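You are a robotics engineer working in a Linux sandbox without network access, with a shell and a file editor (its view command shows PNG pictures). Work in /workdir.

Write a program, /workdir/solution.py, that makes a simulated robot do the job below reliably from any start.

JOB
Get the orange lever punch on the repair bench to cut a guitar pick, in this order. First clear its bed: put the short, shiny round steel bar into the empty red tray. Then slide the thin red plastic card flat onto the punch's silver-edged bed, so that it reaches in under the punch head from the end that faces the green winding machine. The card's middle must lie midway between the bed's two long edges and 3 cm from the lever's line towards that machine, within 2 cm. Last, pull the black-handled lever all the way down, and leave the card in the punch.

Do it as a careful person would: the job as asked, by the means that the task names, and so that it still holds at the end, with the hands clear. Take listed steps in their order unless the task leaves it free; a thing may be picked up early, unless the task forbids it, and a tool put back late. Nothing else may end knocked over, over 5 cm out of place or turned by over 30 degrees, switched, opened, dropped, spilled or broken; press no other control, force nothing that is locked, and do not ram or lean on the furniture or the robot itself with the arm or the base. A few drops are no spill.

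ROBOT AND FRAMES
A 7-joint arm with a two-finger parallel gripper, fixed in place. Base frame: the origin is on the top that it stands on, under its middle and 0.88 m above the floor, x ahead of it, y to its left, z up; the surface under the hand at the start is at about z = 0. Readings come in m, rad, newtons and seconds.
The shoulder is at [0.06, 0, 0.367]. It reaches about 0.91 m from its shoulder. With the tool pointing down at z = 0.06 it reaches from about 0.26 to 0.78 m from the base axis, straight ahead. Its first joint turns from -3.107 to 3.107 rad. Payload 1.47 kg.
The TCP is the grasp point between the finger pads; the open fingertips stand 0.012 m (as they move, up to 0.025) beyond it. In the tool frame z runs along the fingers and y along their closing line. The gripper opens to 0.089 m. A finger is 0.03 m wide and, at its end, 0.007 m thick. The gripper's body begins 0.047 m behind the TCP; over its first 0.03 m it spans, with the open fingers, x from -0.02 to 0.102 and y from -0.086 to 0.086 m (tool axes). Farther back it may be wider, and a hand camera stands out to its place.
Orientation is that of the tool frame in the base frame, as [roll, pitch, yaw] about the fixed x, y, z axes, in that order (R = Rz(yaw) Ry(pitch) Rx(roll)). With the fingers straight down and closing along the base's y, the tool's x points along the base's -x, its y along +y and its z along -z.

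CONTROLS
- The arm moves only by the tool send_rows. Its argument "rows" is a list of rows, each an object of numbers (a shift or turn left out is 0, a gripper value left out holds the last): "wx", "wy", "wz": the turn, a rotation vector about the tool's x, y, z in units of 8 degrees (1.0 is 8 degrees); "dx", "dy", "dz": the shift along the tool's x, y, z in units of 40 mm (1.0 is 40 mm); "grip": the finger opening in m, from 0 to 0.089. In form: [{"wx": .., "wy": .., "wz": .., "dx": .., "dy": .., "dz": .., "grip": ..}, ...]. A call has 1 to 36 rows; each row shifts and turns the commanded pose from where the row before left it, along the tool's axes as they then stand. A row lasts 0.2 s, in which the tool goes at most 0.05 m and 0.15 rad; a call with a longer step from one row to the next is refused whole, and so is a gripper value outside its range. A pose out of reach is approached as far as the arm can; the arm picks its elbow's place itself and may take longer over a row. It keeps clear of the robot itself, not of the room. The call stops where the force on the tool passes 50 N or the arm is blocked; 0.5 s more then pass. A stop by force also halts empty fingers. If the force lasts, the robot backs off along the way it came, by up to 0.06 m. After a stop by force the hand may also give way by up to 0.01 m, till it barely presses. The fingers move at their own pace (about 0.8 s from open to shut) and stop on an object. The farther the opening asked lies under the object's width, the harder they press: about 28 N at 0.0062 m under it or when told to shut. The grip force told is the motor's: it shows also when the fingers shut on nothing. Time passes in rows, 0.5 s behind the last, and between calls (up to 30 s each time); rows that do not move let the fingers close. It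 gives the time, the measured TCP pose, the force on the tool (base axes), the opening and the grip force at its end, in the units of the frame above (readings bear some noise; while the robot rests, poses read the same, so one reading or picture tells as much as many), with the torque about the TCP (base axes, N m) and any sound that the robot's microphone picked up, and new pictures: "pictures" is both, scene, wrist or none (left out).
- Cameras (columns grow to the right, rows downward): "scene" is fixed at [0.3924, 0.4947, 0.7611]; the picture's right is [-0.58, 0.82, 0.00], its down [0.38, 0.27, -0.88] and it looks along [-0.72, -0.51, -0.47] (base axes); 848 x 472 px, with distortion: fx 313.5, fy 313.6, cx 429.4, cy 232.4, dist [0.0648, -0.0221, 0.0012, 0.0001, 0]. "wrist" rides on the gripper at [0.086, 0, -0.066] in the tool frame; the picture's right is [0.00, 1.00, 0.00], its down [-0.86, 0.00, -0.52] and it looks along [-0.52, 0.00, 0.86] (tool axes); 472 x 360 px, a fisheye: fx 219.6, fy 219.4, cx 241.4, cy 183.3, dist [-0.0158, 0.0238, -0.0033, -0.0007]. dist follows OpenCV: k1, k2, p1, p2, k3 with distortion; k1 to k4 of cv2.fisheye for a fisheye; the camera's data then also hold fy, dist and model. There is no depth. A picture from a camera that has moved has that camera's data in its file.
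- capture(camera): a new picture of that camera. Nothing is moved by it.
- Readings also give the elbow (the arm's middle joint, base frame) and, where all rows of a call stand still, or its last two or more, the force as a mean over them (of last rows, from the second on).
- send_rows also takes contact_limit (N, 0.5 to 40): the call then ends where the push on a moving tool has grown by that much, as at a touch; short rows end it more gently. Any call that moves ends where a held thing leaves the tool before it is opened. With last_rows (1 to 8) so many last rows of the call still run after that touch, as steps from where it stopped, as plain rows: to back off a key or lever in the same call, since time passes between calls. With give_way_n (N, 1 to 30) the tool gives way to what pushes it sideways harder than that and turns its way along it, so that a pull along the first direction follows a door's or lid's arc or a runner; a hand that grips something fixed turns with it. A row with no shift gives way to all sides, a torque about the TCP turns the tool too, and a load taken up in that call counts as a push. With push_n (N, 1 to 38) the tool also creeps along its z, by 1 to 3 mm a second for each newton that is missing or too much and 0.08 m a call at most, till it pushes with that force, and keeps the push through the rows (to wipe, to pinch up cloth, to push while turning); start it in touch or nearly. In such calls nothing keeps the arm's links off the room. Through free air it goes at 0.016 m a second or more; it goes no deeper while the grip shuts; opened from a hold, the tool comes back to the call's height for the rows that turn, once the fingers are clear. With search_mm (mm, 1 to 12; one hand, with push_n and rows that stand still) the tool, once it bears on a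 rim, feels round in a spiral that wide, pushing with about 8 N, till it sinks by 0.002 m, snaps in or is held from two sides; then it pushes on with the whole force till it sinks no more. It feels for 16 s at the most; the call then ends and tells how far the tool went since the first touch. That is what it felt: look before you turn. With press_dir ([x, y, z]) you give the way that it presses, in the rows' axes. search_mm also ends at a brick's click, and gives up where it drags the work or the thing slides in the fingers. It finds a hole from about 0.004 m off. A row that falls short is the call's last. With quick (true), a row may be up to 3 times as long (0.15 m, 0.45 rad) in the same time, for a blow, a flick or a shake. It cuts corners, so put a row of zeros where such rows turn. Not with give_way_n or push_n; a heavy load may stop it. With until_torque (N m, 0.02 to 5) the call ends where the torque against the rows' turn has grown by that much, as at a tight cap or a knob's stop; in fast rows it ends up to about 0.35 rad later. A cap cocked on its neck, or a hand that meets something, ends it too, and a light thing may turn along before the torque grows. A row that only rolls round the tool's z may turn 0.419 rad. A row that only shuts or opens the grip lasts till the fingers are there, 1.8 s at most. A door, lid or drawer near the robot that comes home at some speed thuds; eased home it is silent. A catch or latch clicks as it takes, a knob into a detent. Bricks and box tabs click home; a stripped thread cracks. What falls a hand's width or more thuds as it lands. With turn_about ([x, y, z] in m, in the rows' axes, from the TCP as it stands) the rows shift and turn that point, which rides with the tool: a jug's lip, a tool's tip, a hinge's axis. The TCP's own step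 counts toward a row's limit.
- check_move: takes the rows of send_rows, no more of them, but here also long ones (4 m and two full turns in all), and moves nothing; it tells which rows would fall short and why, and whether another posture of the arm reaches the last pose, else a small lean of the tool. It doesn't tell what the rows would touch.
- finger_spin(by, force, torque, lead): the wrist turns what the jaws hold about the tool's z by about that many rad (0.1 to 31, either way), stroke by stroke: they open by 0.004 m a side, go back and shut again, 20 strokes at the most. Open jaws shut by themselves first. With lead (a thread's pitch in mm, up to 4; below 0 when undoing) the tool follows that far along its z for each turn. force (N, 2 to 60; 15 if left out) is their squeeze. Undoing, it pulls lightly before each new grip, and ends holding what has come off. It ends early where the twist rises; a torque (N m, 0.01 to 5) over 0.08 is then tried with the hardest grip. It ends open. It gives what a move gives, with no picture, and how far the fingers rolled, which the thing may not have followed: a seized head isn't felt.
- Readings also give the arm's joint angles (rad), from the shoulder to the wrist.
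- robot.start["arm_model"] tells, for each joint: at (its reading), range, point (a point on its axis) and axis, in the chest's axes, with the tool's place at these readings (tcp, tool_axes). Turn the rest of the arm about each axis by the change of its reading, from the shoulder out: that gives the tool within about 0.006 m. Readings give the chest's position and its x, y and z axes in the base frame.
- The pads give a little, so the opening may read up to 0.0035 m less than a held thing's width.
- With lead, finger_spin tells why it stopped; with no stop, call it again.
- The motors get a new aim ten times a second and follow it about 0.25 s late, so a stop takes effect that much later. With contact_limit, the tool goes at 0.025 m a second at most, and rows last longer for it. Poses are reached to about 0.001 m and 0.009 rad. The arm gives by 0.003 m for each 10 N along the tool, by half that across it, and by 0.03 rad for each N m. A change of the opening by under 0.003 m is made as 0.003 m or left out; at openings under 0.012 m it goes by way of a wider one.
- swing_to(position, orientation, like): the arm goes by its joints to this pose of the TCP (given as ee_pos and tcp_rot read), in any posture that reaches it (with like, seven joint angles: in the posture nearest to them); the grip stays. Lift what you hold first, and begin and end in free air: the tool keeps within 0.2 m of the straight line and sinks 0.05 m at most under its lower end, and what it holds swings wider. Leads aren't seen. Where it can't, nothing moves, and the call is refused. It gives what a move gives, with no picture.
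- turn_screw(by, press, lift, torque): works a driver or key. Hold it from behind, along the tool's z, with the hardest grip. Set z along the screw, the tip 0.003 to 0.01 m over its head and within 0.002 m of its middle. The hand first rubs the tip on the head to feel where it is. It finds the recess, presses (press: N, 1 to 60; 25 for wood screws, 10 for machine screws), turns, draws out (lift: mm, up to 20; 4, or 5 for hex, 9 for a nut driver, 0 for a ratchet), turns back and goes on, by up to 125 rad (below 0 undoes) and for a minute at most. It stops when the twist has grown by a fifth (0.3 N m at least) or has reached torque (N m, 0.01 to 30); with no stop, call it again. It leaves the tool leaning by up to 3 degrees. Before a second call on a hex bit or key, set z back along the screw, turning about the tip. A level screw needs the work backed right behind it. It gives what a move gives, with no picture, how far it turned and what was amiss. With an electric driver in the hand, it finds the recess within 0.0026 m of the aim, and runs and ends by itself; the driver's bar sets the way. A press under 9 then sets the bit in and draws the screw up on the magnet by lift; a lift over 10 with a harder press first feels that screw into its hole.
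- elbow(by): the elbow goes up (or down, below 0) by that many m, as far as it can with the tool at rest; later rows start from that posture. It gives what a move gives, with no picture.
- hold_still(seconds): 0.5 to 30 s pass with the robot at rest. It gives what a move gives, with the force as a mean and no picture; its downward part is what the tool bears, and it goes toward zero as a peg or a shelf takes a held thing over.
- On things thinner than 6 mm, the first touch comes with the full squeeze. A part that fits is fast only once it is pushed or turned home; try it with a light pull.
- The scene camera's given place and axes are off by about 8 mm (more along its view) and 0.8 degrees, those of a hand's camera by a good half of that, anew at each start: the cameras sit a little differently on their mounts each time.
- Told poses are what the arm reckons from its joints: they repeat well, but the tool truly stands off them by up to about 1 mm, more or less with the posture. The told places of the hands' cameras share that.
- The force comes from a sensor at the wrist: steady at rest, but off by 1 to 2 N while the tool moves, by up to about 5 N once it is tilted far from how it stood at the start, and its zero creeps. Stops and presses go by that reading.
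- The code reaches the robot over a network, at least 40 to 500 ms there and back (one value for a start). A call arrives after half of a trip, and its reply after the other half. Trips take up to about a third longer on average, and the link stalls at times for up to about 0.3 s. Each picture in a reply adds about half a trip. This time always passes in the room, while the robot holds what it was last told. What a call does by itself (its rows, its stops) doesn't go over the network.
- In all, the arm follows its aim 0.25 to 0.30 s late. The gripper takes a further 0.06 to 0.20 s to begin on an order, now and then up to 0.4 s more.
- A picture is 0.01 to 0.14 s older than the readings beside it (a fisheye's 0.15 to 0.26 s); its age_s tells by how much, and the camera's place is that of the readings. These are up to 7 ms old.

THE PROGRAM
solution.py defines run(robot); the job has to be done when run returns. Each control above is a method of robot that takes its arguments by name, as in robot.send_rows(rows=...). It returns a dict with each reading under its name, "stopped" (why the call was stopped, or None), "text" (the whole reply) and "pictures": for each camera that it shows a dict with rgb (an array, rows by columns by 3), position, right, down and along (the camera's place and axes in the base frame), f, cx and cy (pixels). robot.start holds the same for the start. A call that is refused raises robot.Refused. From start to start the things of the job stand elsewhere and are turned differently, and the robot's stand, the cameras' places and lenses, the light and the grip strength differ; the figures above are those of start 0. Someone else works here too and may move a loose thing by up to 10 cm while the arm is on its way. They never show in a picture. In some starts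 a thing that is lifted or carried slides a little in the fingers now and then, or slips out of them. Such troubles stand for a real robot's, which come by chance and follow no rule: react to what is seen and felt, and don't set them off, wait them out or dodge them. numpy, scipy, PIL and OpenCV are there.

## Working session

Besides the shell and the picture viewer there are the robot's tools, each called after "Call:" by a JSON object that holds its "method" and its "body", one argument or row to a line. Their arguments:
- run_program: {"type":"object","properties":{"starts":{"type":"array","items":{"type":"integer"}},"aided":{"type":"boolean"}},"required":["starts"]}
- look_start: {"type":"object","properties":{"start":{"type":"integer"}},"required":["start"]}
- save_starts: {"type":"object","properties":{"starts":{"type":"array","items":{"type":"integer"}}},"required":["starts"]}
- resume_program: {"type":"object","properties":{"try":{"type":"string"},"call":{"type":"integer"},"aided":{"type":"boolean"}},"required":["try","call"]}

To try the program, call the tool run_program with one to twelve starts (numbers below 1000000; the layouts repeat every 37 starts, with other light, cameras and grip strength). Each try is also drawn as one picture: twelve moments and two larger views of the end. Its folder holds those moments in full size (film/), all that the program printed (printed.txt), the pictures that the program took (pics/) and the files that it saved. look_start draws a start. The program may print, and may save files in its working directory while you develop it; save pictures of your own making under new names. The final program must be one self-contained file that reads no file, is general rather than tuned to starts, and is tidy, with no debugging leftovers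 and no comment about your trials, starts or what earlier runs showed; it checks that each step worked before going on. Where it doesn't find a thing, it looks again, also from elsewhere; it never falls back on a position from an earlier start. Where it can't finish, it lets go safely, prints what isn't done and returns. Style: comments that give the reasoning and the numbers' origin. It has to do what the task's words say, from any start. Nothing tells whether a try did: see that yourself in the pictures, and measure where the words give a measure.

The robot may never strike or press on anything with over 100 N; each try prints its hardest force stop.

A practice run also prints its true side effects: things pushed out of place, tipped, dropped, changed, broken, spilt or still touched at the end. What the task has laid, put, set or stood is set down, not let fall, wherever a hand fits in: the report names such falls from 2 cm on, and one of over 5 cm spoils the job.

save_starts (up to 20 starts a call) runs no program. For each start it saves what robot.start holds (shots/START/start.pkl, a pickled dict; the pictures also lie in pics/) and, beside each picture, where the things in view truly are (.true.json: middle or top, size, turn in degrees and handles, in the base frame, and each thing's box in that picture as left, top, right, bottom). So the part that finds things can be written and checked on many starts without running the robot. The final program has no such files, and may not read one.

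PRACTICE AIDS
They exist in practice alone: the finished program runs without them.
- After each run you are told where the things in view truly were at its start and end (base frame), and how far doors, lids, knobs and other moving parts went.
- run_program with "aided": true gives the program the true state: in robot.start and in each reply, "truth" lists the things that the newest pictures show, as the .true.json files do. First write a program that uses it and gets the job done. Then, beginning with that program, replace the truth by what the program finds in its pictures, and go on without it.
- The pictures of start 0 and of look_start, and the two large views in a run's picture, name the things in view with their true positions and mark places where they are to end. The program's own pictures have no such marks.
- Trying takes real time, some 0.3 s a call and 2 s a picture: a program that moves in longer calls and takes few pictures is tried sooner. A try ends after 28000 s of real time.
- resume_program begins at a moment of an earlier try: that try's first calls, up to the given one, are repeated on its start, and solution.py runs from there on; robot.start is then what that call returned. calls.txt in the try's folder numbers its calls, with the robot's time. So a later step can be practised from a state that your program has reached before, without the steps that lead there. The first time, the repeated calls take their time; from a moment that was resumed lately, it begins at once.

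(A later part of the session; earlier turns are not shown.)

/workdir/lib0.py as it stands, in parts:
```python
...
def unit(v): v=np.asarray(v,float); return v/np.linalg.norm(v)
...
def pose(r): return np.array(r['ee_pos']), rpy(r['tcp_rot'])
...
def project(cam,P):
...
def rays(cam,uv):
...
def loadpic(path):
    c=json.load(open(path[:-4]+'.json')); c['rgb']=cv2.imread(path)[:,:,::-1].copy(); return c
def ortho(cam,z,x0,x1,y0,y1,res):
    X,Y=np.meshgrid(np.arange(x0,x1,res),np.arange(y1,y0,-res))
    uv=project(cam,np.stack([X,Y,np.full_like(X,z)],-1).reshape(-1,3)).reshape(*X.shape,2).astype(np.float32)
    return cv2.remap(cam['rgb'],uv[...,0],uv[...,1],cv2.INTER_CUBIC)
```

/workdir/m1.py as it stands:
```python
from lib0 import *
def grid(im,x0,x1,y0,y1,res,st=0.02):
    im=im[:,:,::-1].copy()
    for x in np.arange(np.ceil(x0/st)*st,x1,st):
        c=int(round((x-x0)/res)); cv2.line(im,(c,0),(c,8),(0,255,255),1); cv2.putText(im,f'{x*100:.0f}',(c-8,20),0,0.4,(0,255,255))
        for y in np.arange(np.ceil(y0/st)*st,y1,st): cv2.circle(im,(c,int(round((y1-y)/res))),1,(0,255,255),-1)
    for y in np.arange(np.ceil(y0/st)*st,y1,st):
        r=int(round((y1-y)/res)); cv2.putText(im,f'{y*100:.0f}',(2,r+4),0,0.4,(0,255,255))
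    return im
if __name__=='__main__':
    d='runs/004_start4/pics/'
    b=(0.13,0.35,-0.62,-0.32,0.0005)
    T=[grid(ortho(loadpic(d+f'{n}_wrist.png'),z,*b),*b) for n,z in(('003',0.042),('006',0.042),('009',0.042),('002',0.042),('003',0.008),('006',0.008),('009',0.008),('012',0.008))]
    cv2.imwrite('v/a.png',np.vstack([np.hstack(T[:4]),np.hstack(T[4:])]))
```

View /workdir/v/a.png

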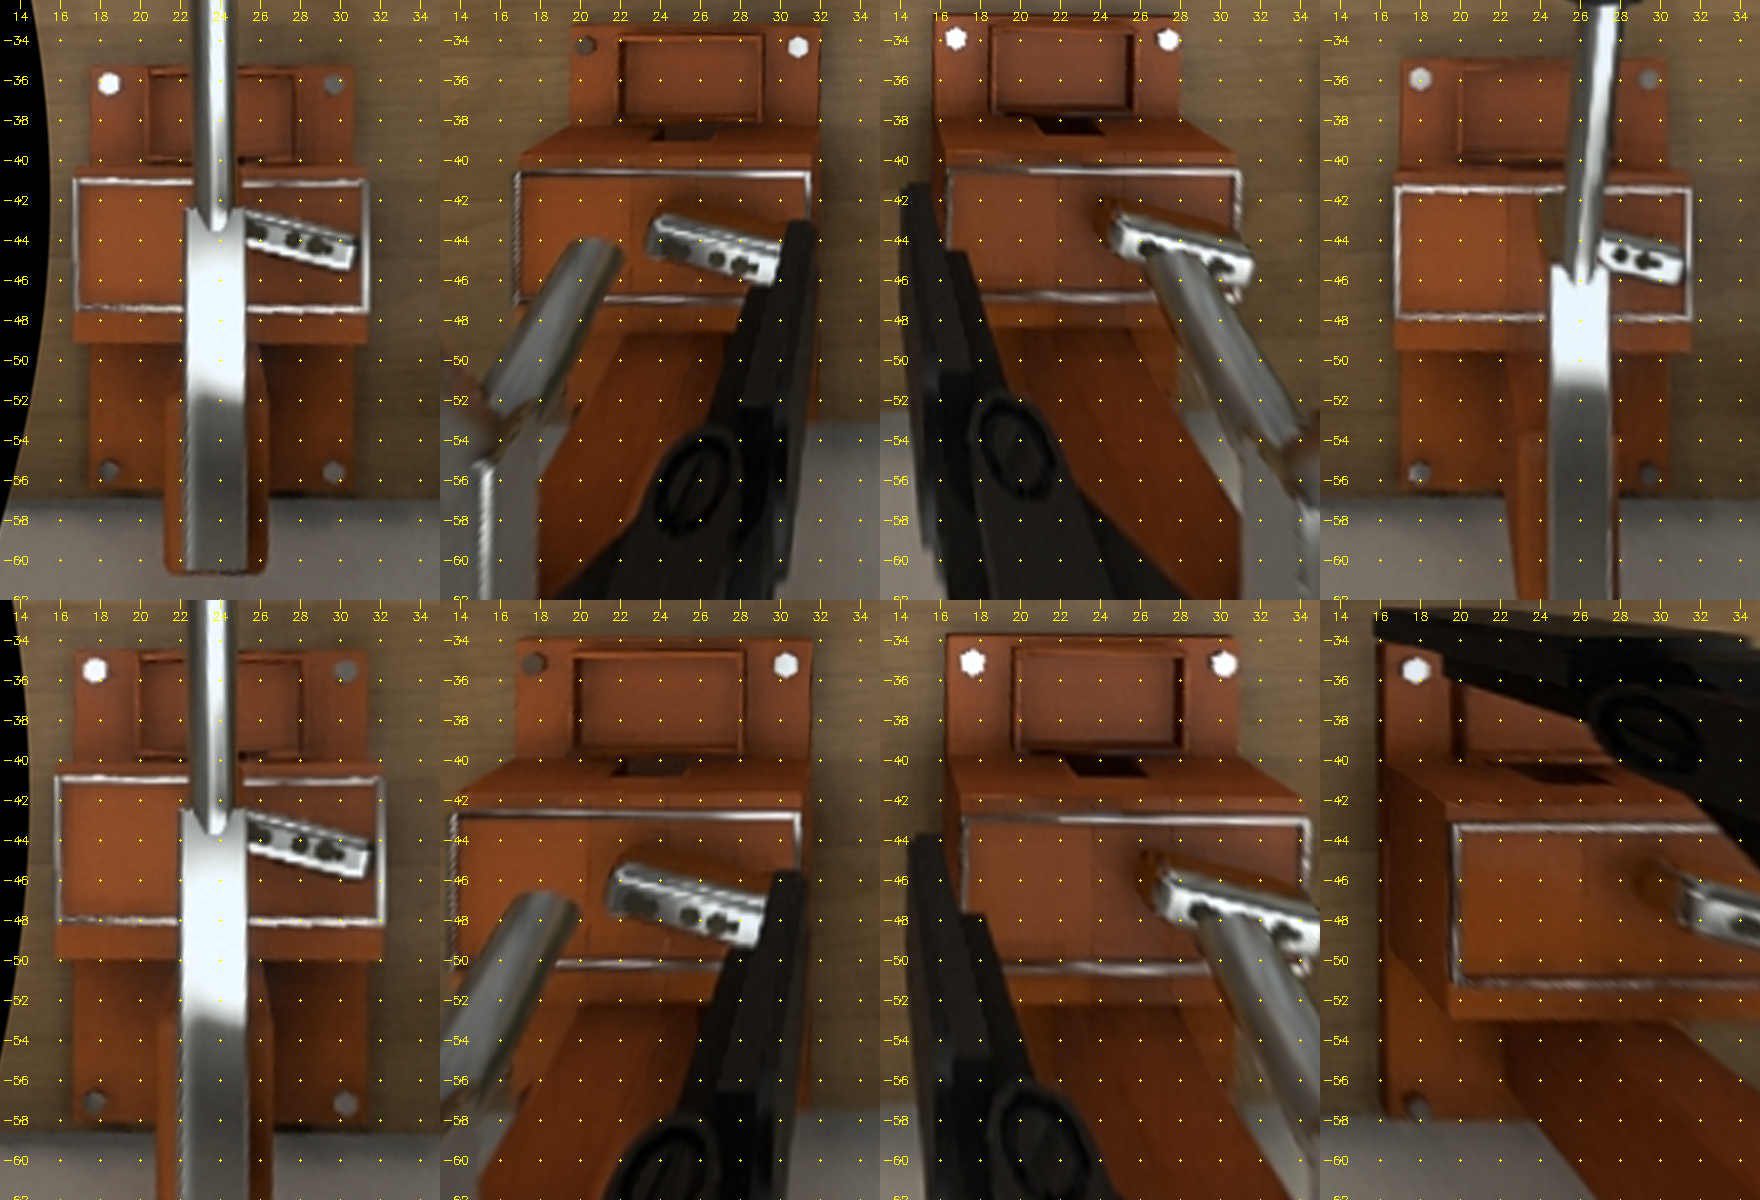

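View /workdir/v/b.png

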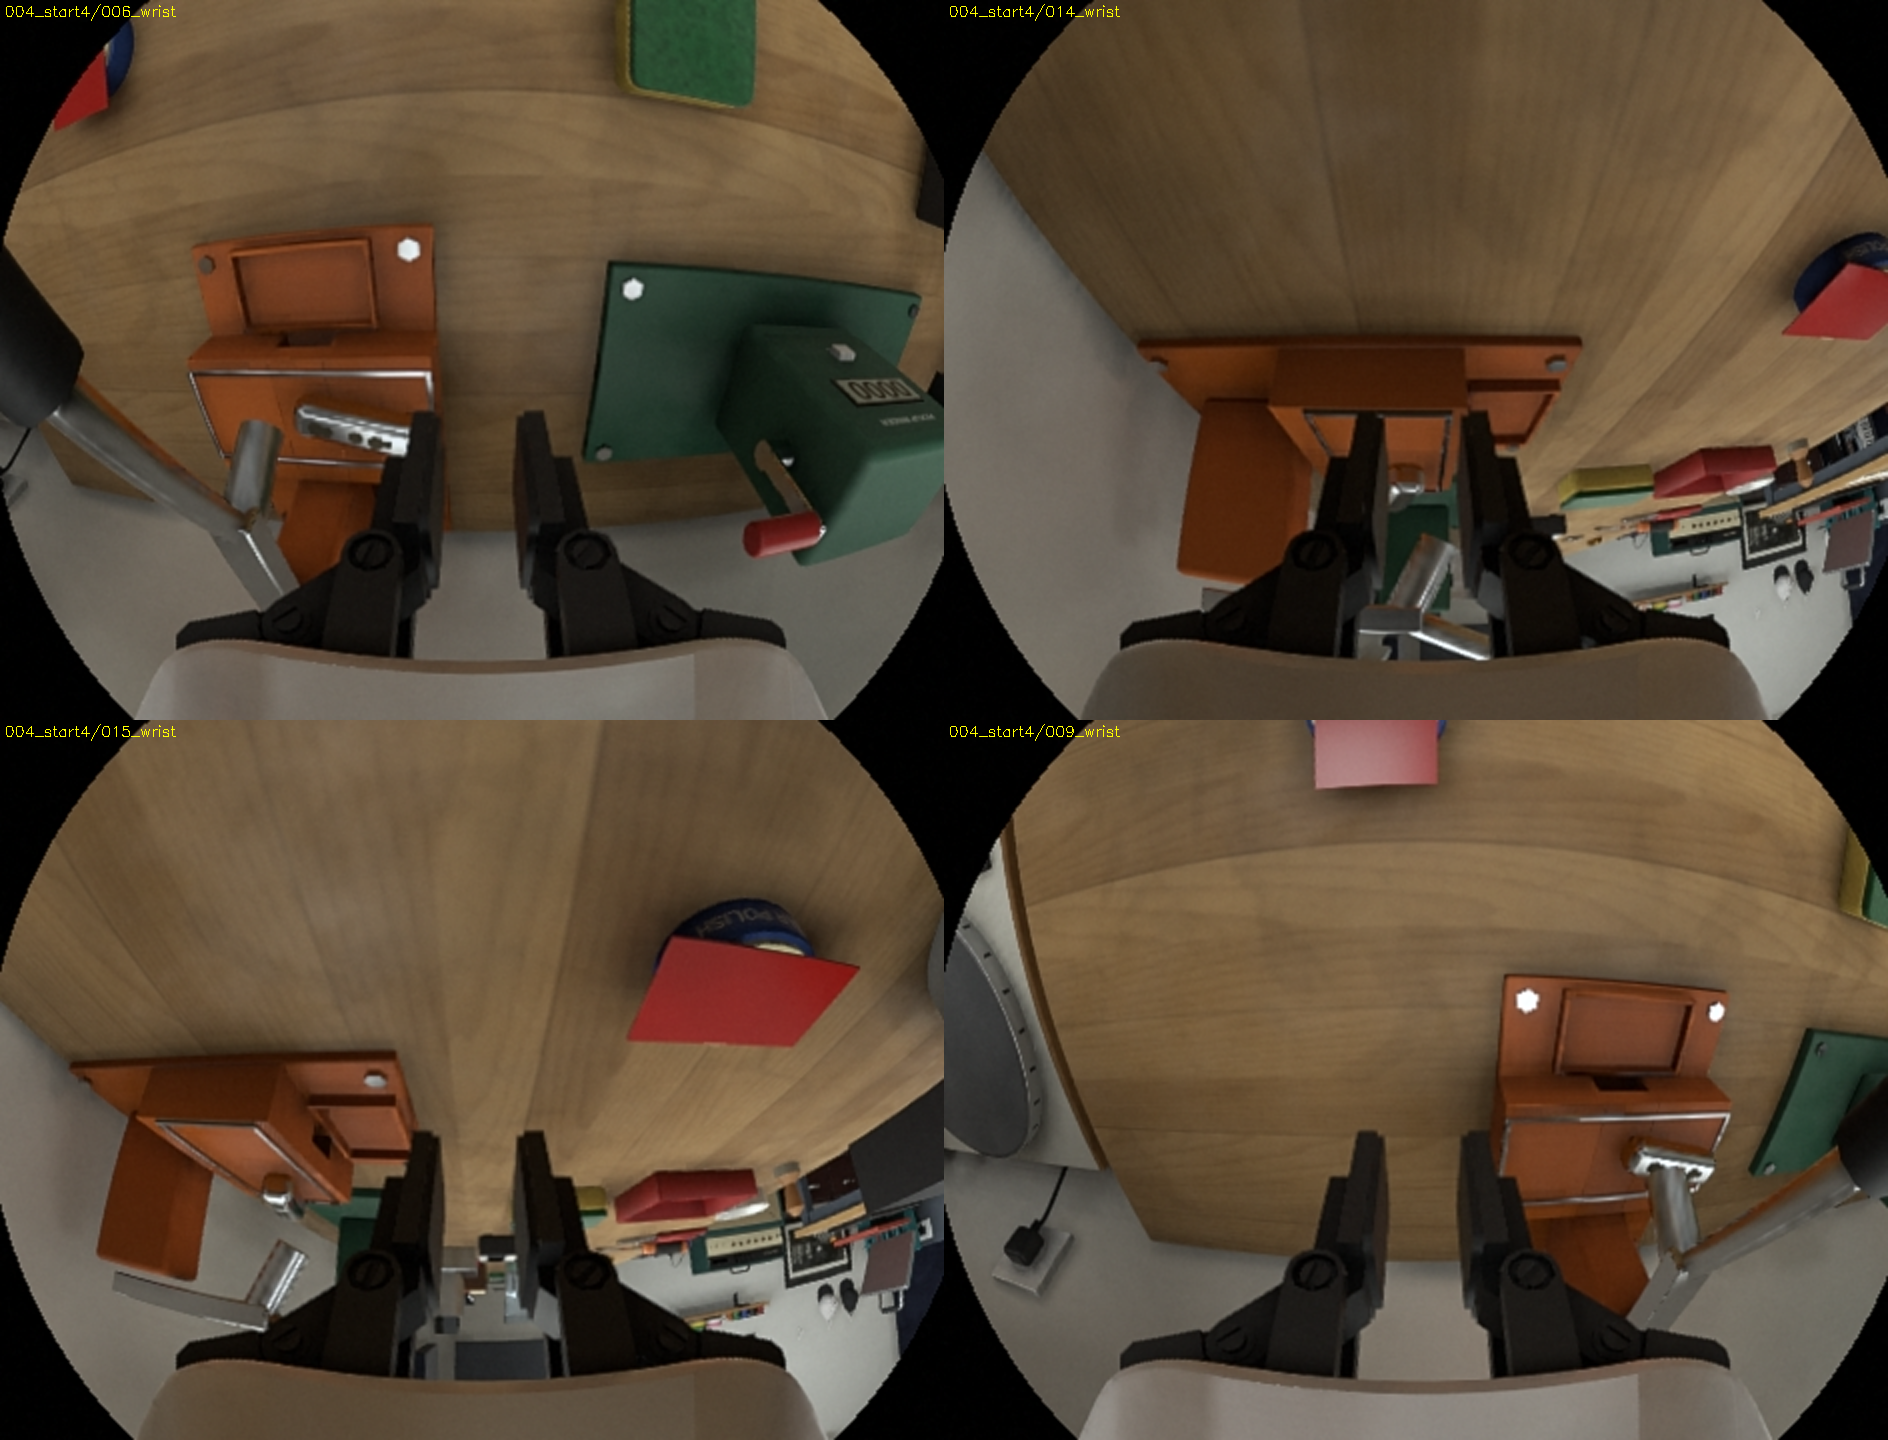

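```bash
cd /workdir; cat > env.py <<'E'
from lib0 import *
def truth(i):
    T={}
    for c in ('scene','wrist'):
        for t in json.load(open(f'shots/{i%37}/pics/000_{c}.true.json'))['things']: T[t['name']]=t
    return T
def pframe(i):
    T=truth(i); yaw=np.radians(T['pick punch bed']['yaw']+180); R=Rot.from_euler('z',yaw).as_matrix()
    o=np.array(T['pick punch bed']['top'])-R@[0.026,0,0.04]
    return o,R
BOX=dict(
 plate=(-.075,.075,-.14,.10,0,.01), block=(-.075,.075,-.05,.04,0,.04), column=(-.02,.02,-.11,-.05,0,.125),
 wbase=(.16,.36,-.05,.07,0,.01), wbody=(.26,.35,-.03,.05,0,.125), crank=(.21,.26,0,.02,.08,.15),
 wall=(-.9,1.2,-.3,-.145,0,.28), sill=(-.25,1.0,-.3,-.08,.28,.31), shelf=(-1.2,-.31,-.145,.17,.365,.39),
 bench=(-.30,1.5,-.145,.49,-.04,0), )
def wire(im,cam,b,o,R,col,sc):
    c=np.array([[x,y,z] for x in b[:2] for y in b[2:4] for z in b[4:]])
    for i in range(8):
        for j in range(i):
            if bin(i^j).count('1')==1:
                P=o+(c[i]+np.linspace(0,1,40)[:,None]*(c[j]-c[i]))@R.T
                d=P-cam['position']; ok=d@np.array(cam['along'])/np.linalg.norm(d,axis=1)>(0.2 if cam['model']=='fisheye' else 0.52)
                uv=(project(cam,P)+0.5)*sc-0.5
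                for k in range(39):
                    if ok[k] and ok[k+1]: cv2.line(im,tuple(np.round(uv[k]*8).astype(int)),tuple(np.round(uv[k+1]*8).astype(int)),col,1,cv2.LINE_AA,3)
def over(cam,i,sc=2,boxes=None):
    im=cv2.resize(cam['rgb'][:,:,::-1],None,fx=sc,fy=sc,interpolation=cv2.INTER_CUBIC); o,R=pframe(i)
    for k,b in (boxes or BOX).items(): wire(im,cam,b,o,R,(0,255,255),sc)
    return im
def st(i): return pickle.load(open(f'shots/{i}/start.pkl','rb'))
def tri(obs):
    A=np.zeros((3,3));b=np.zeros(3);L=[]
    for cam,i,uv in obs:
        o,R=pframe(i); d=R.T@rays(cam,uv)[0]; p=R.T@(np.array(cam['position'])-o); M=np.eye(3)-np.outer(d,d); A+=M;b+=M@p;L.append((M,p))
    x=np.linalg.solve(A,b); return np.round(x,4),[round(np.linalg.norm(M@(x-p)),4) for M,p in L]
if __name__=='__main__':
    T=[over(st(i)['pictures']['scene'],i,1.1) for i in (4,11,5,1)]
    cv2.imwrite('v/a.png',np.vstack([np.hstack(T[:2]),np.hstack(T[2:])]))
    d='runs/004_start4/pics/'
    T=[over(loadpic(d+f'{n}_wrist.png'),4,2) for n in ('006','015','004','001')]
    cv2.imwrite('v/b.png',np.vstack([np.hstack(T[:2]),np.hstack(T[2:])]))
E
python3 env.py
```

```text
(no output)
```

View /workdir/v/a.png

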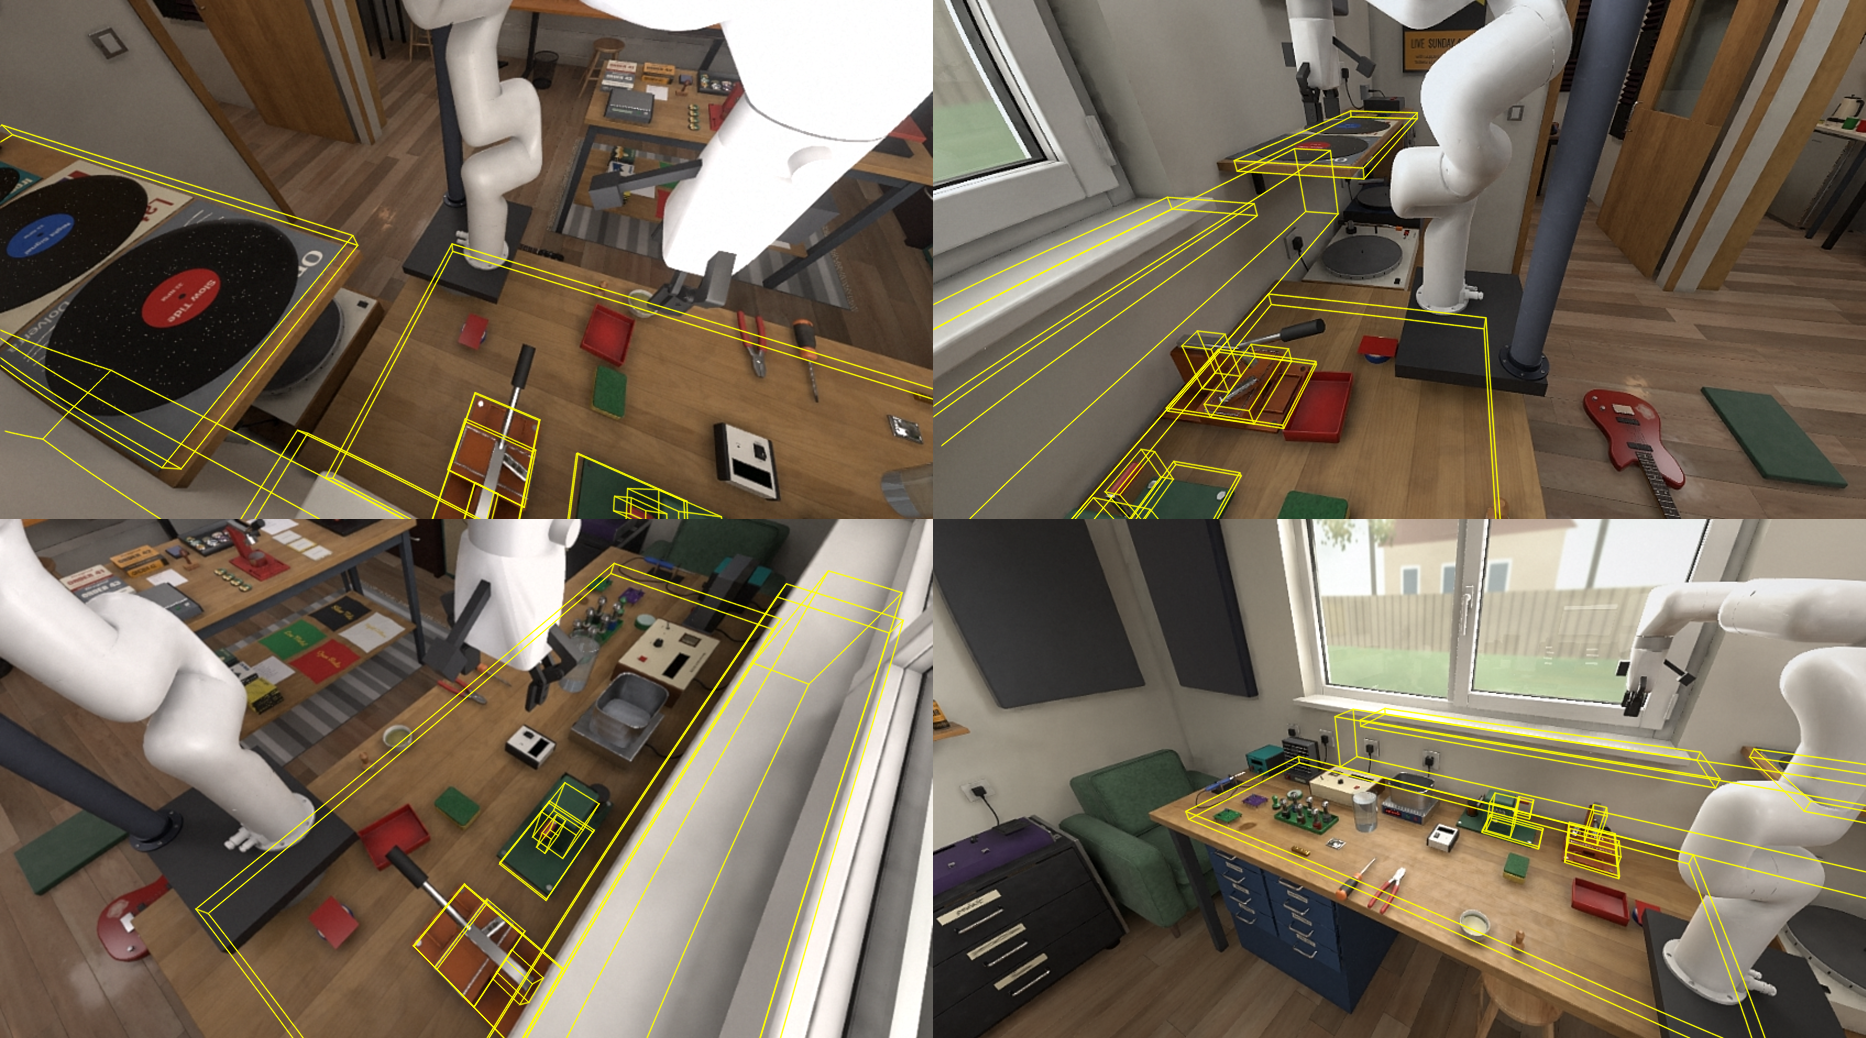

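View /workdir/v/b.png

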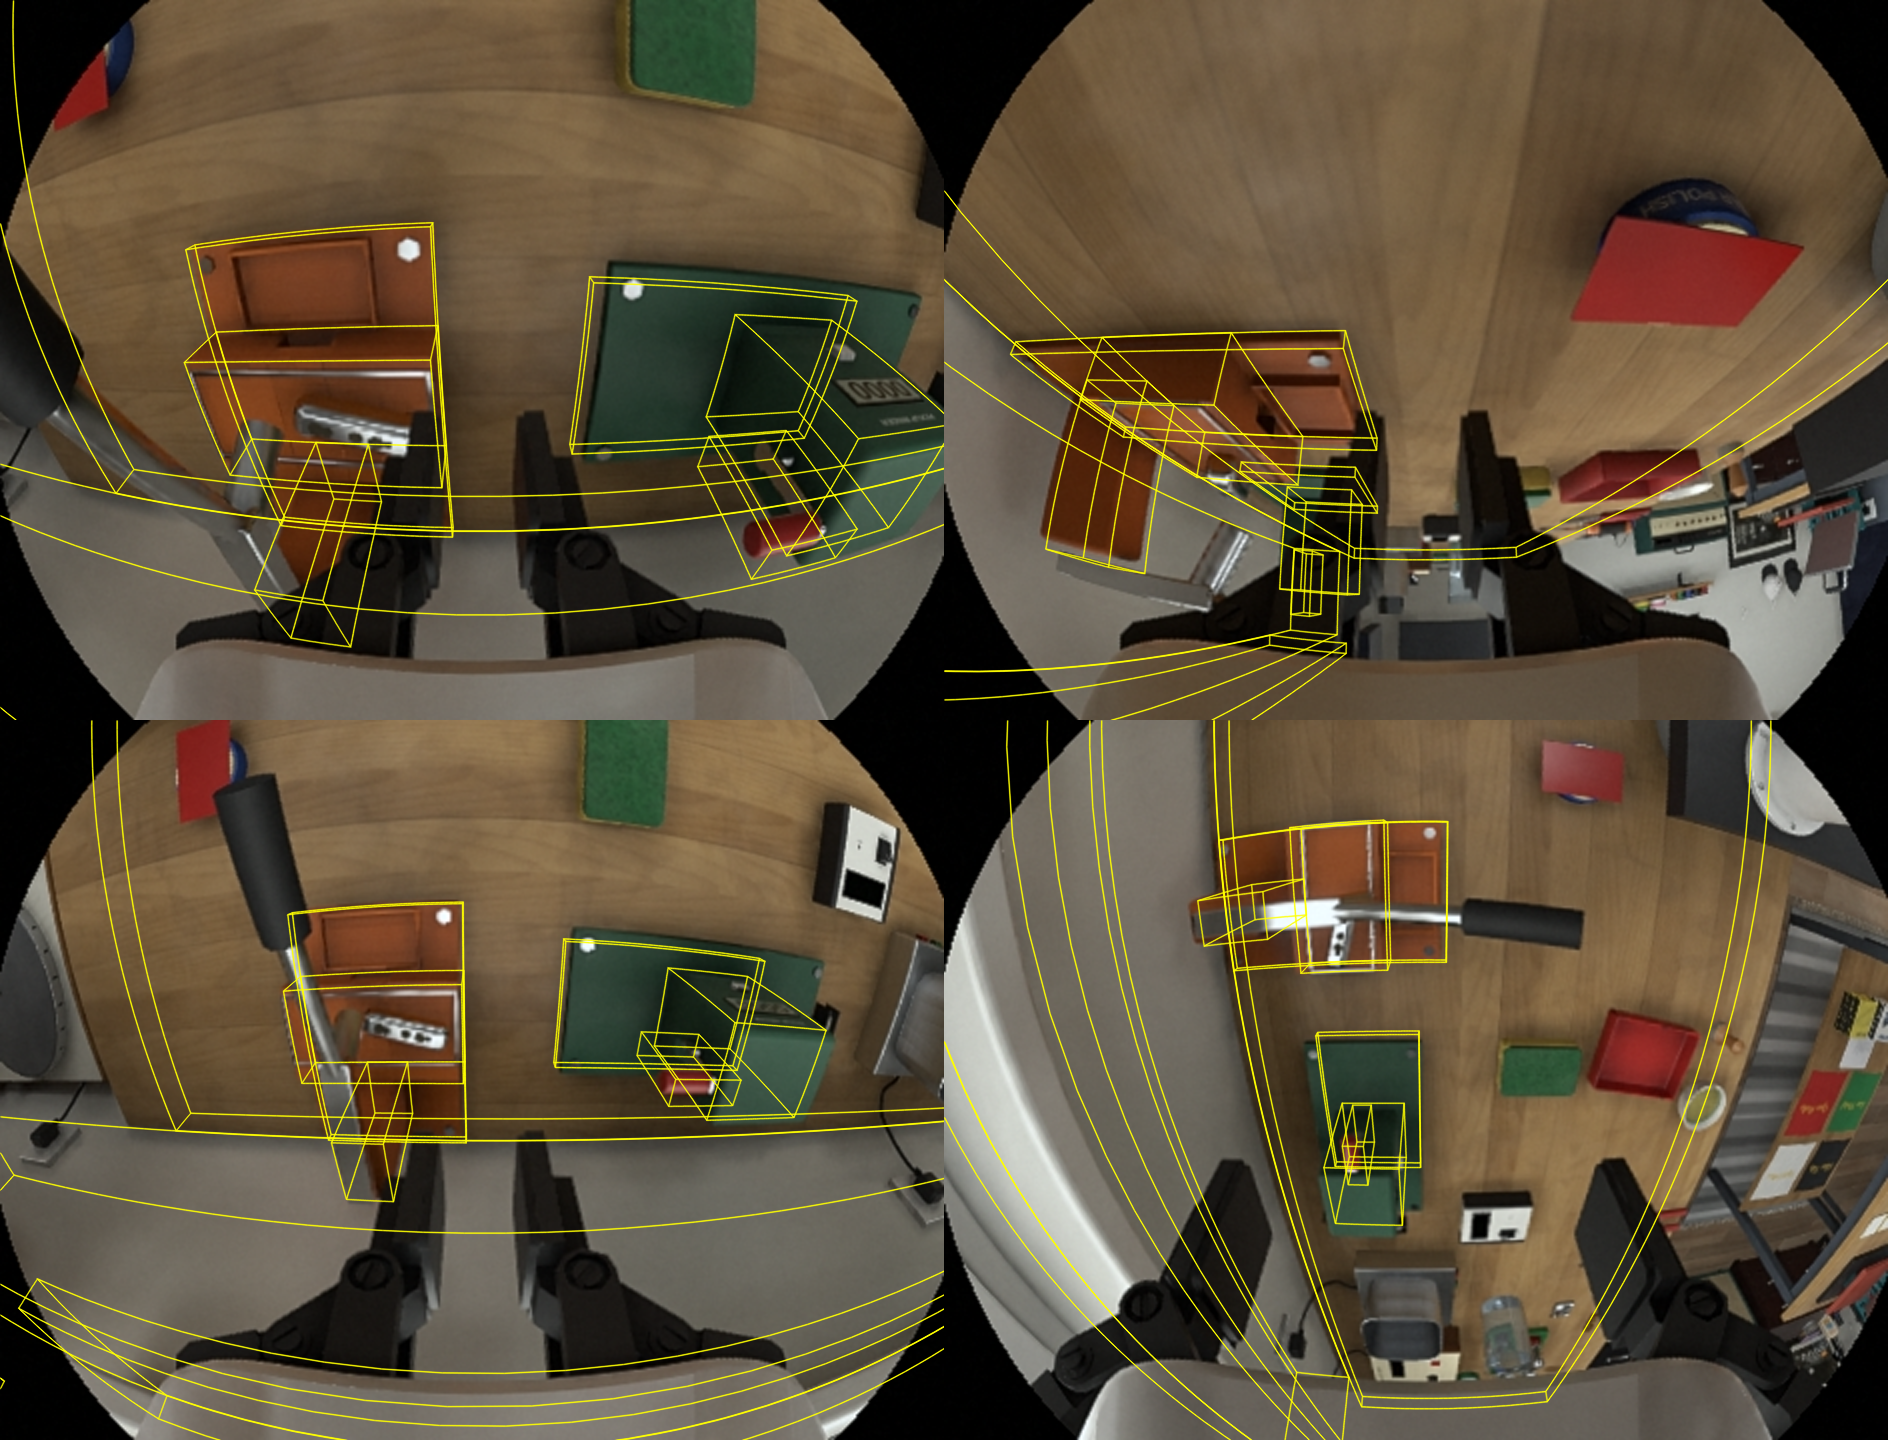

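```bash
cd /workdir; cat > m2.py <<'E'
from env import *
from m1 import grid
def pcam(cam,i):
    o,R=pframe(i); c=dict(cam); c['position']=R.T@(np.array(cam['position'])-o)
    for k in('right','down','along'): c[k]=R.T@np.array(cam[k])
    return c
def vortho(cam,u,v0,v1,z0,z1,res):
    V,Z=np.meshgrid(np.arange(v0,v1,res),np.arange(z1,z0,-res))
    uv=project(cam,np.stack([np.full_like(V,u),V,Z],-1).reshape(-1,3)).reshape(*V.shape,2).astype(np.float32)
    return cv2.remap(cam['rgb'],uv[...,0],uv[...,1],cv2.INTER_CUBIC)
if __name__=='__main__':
    b=(-0.45,-0.05,-0.25,0.25,0.001)
    T=[grid(ortho(pcam(st(i)['pictures'][c],i),z,*b),*b,st=0.05) for i,c,z in((0,'wrist',.39),(12,'wrist',.39),(4,'scene',.39),(12,'wrist',.31))]
    d='runs/004_start4/pics/'
    b=(-0.14,0.26,0,0.25,0.0005)
    U=[grid(vortho(pcam(loadpic(d+f'{n}_wrist.png'),4),0,*b),*b) for n in('015','006')]
    b=(-0.45,-0.05,0.1,0.6,0.001)
    W=[grid(ortho(pcam(st(i)['pictures'][c],i),z,*b),*b,st=0.05) for i,c,z in((4,'scene',.1),(1,'wrist',.1),(11,'scene',.1),(3,'scene',.1))]
    cv2.imwrite('v/a.png',np.vstack([np.hstack(T)[:,:1600],np.hstack(U)[:,:1600],np.hstack(W)[:,:1600]]))
E
python3 m2.py
```

```text
(no output)
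```

View /workdir/v/a.png

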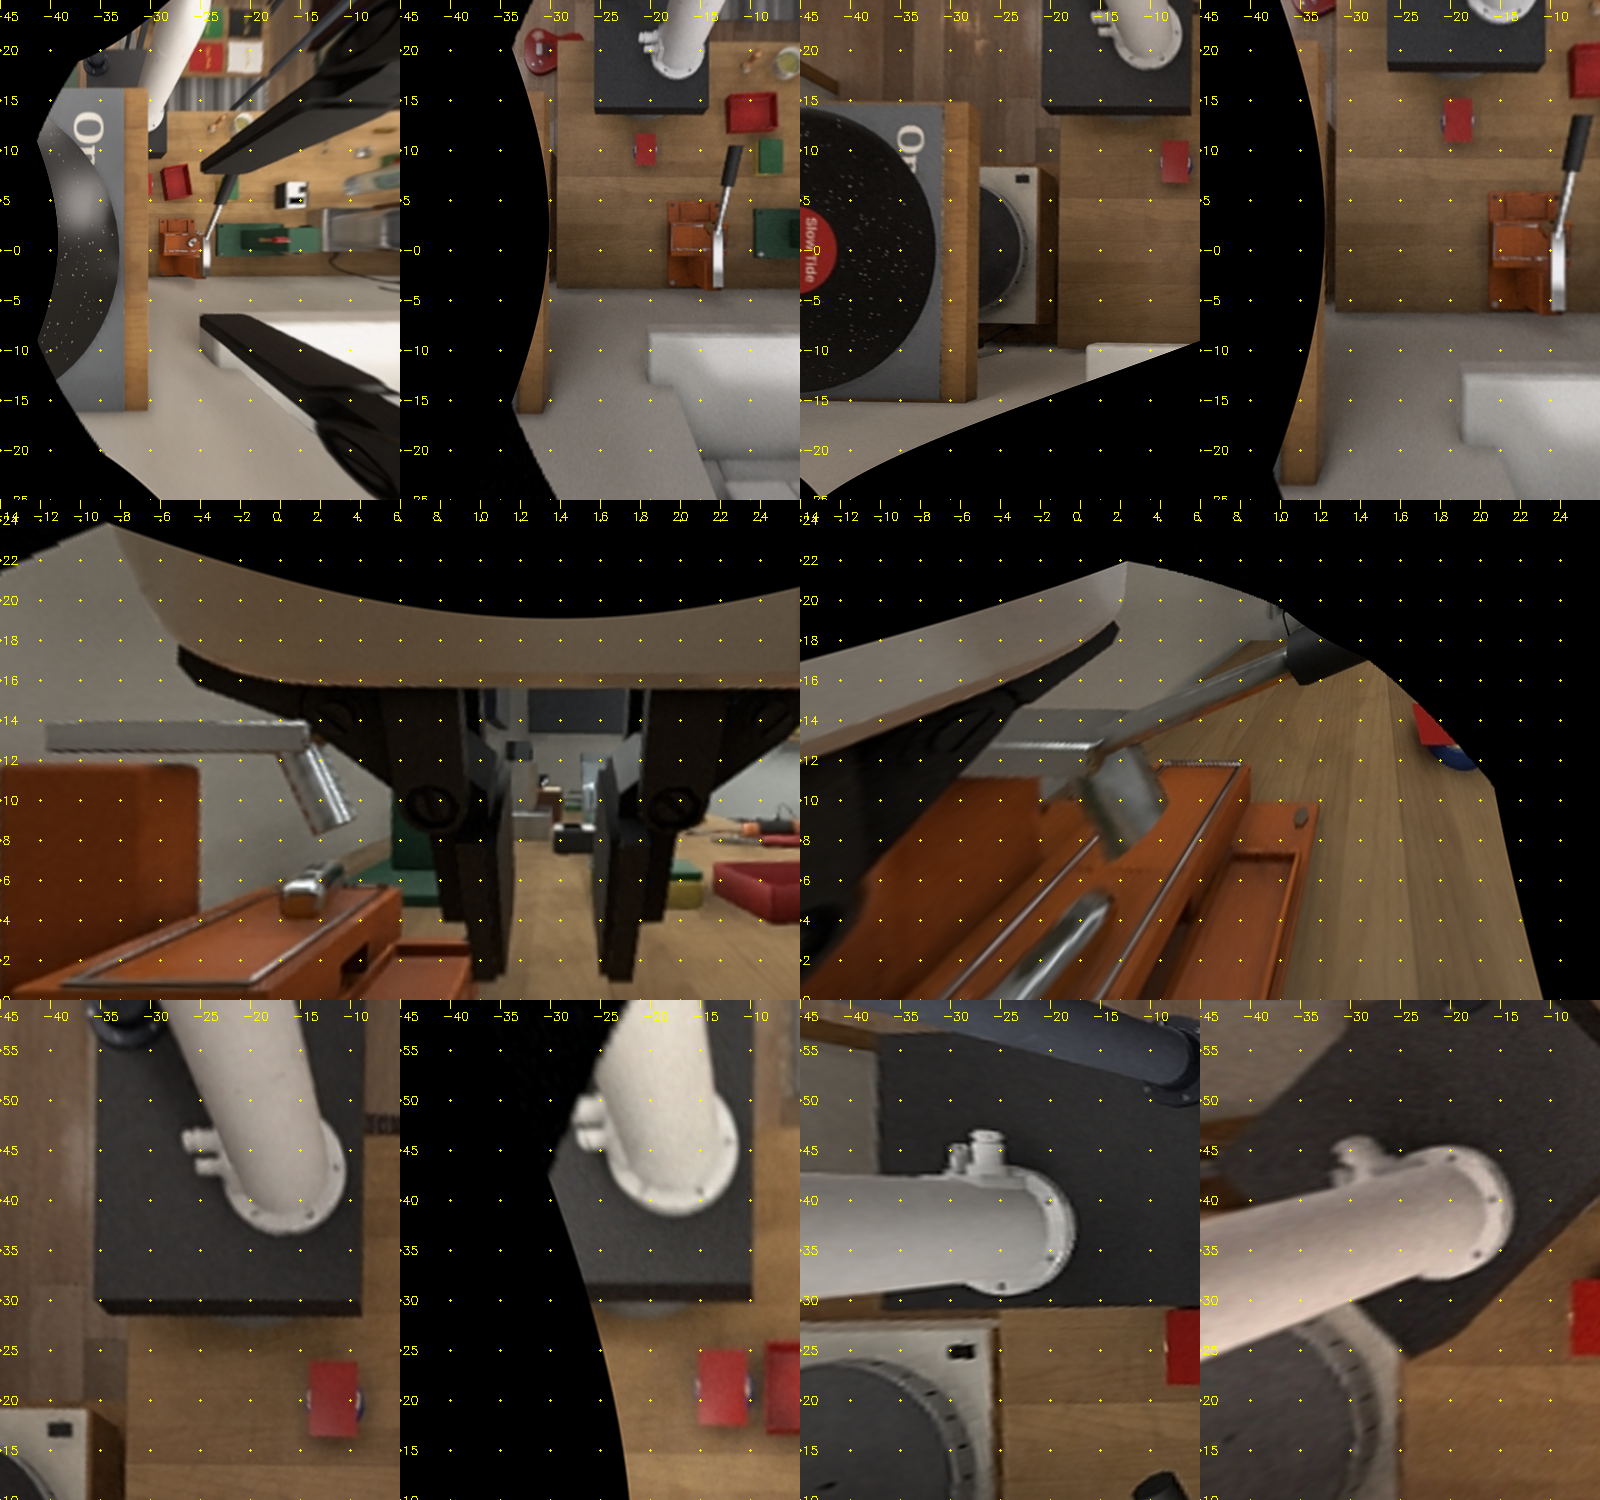

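```bash
cd /workdir; cat > kin.py <<'E'
from lib0 import *
class Kin:
    def __init__(s,start):
        m=start['arm_model']; C=np.array(start['chest axes']).T; o=np.array(start['chest position'])
        s.q0=np.array(m['at']); s.lo,s.hi=np.array(m['range']).T
        s.pt=o+np.array(m['point'])@C.T; s.ax=np.array([unit(a) for a in m['axis']])@C.T
        s.tcp=o+C@m['tcp']; u,_,vt=np.linalg.svd(C@np.array(m['tool_axes']).T); s.R=u@vt
    def fk(s,q):
        R=np.eye(3); t=np.zeros(3); P=[];A=[]
        for i in range(7):
            P.append(R@s.pt[i]+t); A.append(R@s.ax[i])
            Q=cv2.Rodrigues(s.ax[i]*(q[i]-s.q0[i]))[0]
            t=t+R@(s.pt[i]-Q@s.pt[i]); R=R@Q
        return R@s.tcp+t,R@s.R,np.array(P),np.array(A)
E
cat > m3.py <<'E'
from env import *
from kin import *
T=[]
for i in (0,1,5,11,3,6,26,35):
    s=st(i); cam=s['pictures']['scene']; p,R=pose(s); K=Kin(s); _,_,P,Ax=K.fk(K.q0)
    c=project(cam,p-0.13*R[:,2])[0]; dist=np.linalg.norm(p-0.13*R[:,2]-cam['position']); half=int(0.24/dist*313*1.2); sc=240/half
    M=np.array([[sc,0,240-c[0]*sc],[0,sc,240-c[1]*sc]]); im=cv2.warpAffine(cam['rgb'][:,:,::-1],M,(480,480),flags=cv2.INTER_CUBIC)
    def pt(X,col,txt=''):
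        uv=project(cam,X)[0]*sc+M[:,2]; cv2.circle(im,tuple(uv.astype(int)),3,col,-1); cv2.putText(im,txt,tuple(uv.astype(int)),0,0.5,col)
    for z in(0,-.05,-.1,-.15,-.2,-.25): pt(p+z*R[:,2],(0,0,255))
    for v,n in(([.05,0,-.12],'x'),([-.05,0,-.12],'-x'),([0,.05,-.12],'y'),([0,-.05,-.12],'-y'),([.086,0,-.066],'cam')): pt(p+R@v,(0,160,0),n)
    pt(P[5],(255,0,0),'6'); pt(P[5]+.07*Ax[5],(255,0,0),'+'); pt(P[5]-.07*Ax[5],(255,0,0),'-')
    T.append(im)
cv2.imwrite('v/a.png',np.vstack([np.hstack(T[:4]),np.hstack(T[4:])]))
c=loadpic('runs/004_start4/pics/006_wrist.png'); c.update(position=[.086,0,-.066],right=[0,1,0],down=[-.857,0,-.5154],along=[-.5154,0,.857])
for uv in([90,322],[393,322],[70,358],[412,358],[240,333],[89,313],[392,313],[208,206],[219,206],[193,229],[186,276],[172,276]):
    r=rays(c,uv)[0]; print(uv,[np.round(c['position']+r*(x-.086)/r[0],4) for x in(.015,.02,.03)])
E
python3 m3.py
```

```text
[90, 322] [array([ 0.015 , -0.0545, -0.0449]), array([ 0.02  , -0.0506, -0.0464]), array([ 0.03  , -0.043 , -0.0493])]
[393, 322] [array([ 0.015 ,  0.0546, -0.0449]), array([ 0.02  ,  0.0507, -0.0464]), array([ 0.03  ,  0.043 , -0.0494])]
[70, 358] [array([ 0.015 , -0.0571, -0.0609]), array([ 0.02  , -0.0531, -0.0613]), array([ 0.03 , -0.045, -0.062])]
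[412, 358] [array([ 0.015 ,  0.0567, -0.0608]), array([ 0.02  ,  0.0527, -0.0612]), array([ 0.03  ,  0.0448, -0.0619])]
[240, 333] [array([ 0.015 , -0.0004, -0.0405]), array([ 0.02  , -0.0004, -0.0423]), array([ 0.03  , -0.0004, -0.0459])]
[89, 313] [array([ 0.015 , -0.0565, -0.0414]), array([ 0.02  , -0.0526, -0.0431]), array([ 0.03  , -0.0446, -0.0466])]
[392, 313] [array([ 0.015 ,  0.0557, -0.0412]), array([ 0.02  ,  0.0518, -0.0429]), array([ 0.03  ,  0.044 , -0.0464])]
[208, 206] [array([ 0.015 , -0.0181,  0.0282]), array([ 0.02  , -0.0168,  0.0216]), array([ 0.03  , -0.0142,  0.0083])]
[219, 206] [array([ 0.015 , -0.0121,  0.0283]), array([ 0.02  , -0.0112,  0.0217]), array([ 0.03  , -0.0095,  0.0084])]
[193, 229] [array([ 0.015 , -0.0231,  0.0097]), array([ 0.02  , -0.0215,  0.0044]), array([ 0.03  , -0.0182, -0.0063])]
[186, 276] [array([ 0.015 , -0.0215, -0.0178]), array([ 0.02  , -0.02  , -0.0212]), array([ 0.03  , -0.0169, -0.0279])]
[172, 276] [array([ 0.015 , -0.0271, -0.0183]), array([ 0.02  , -0.0252, -0.0217]), array([ 0.03  , -0.0214, -0.0284])]
```

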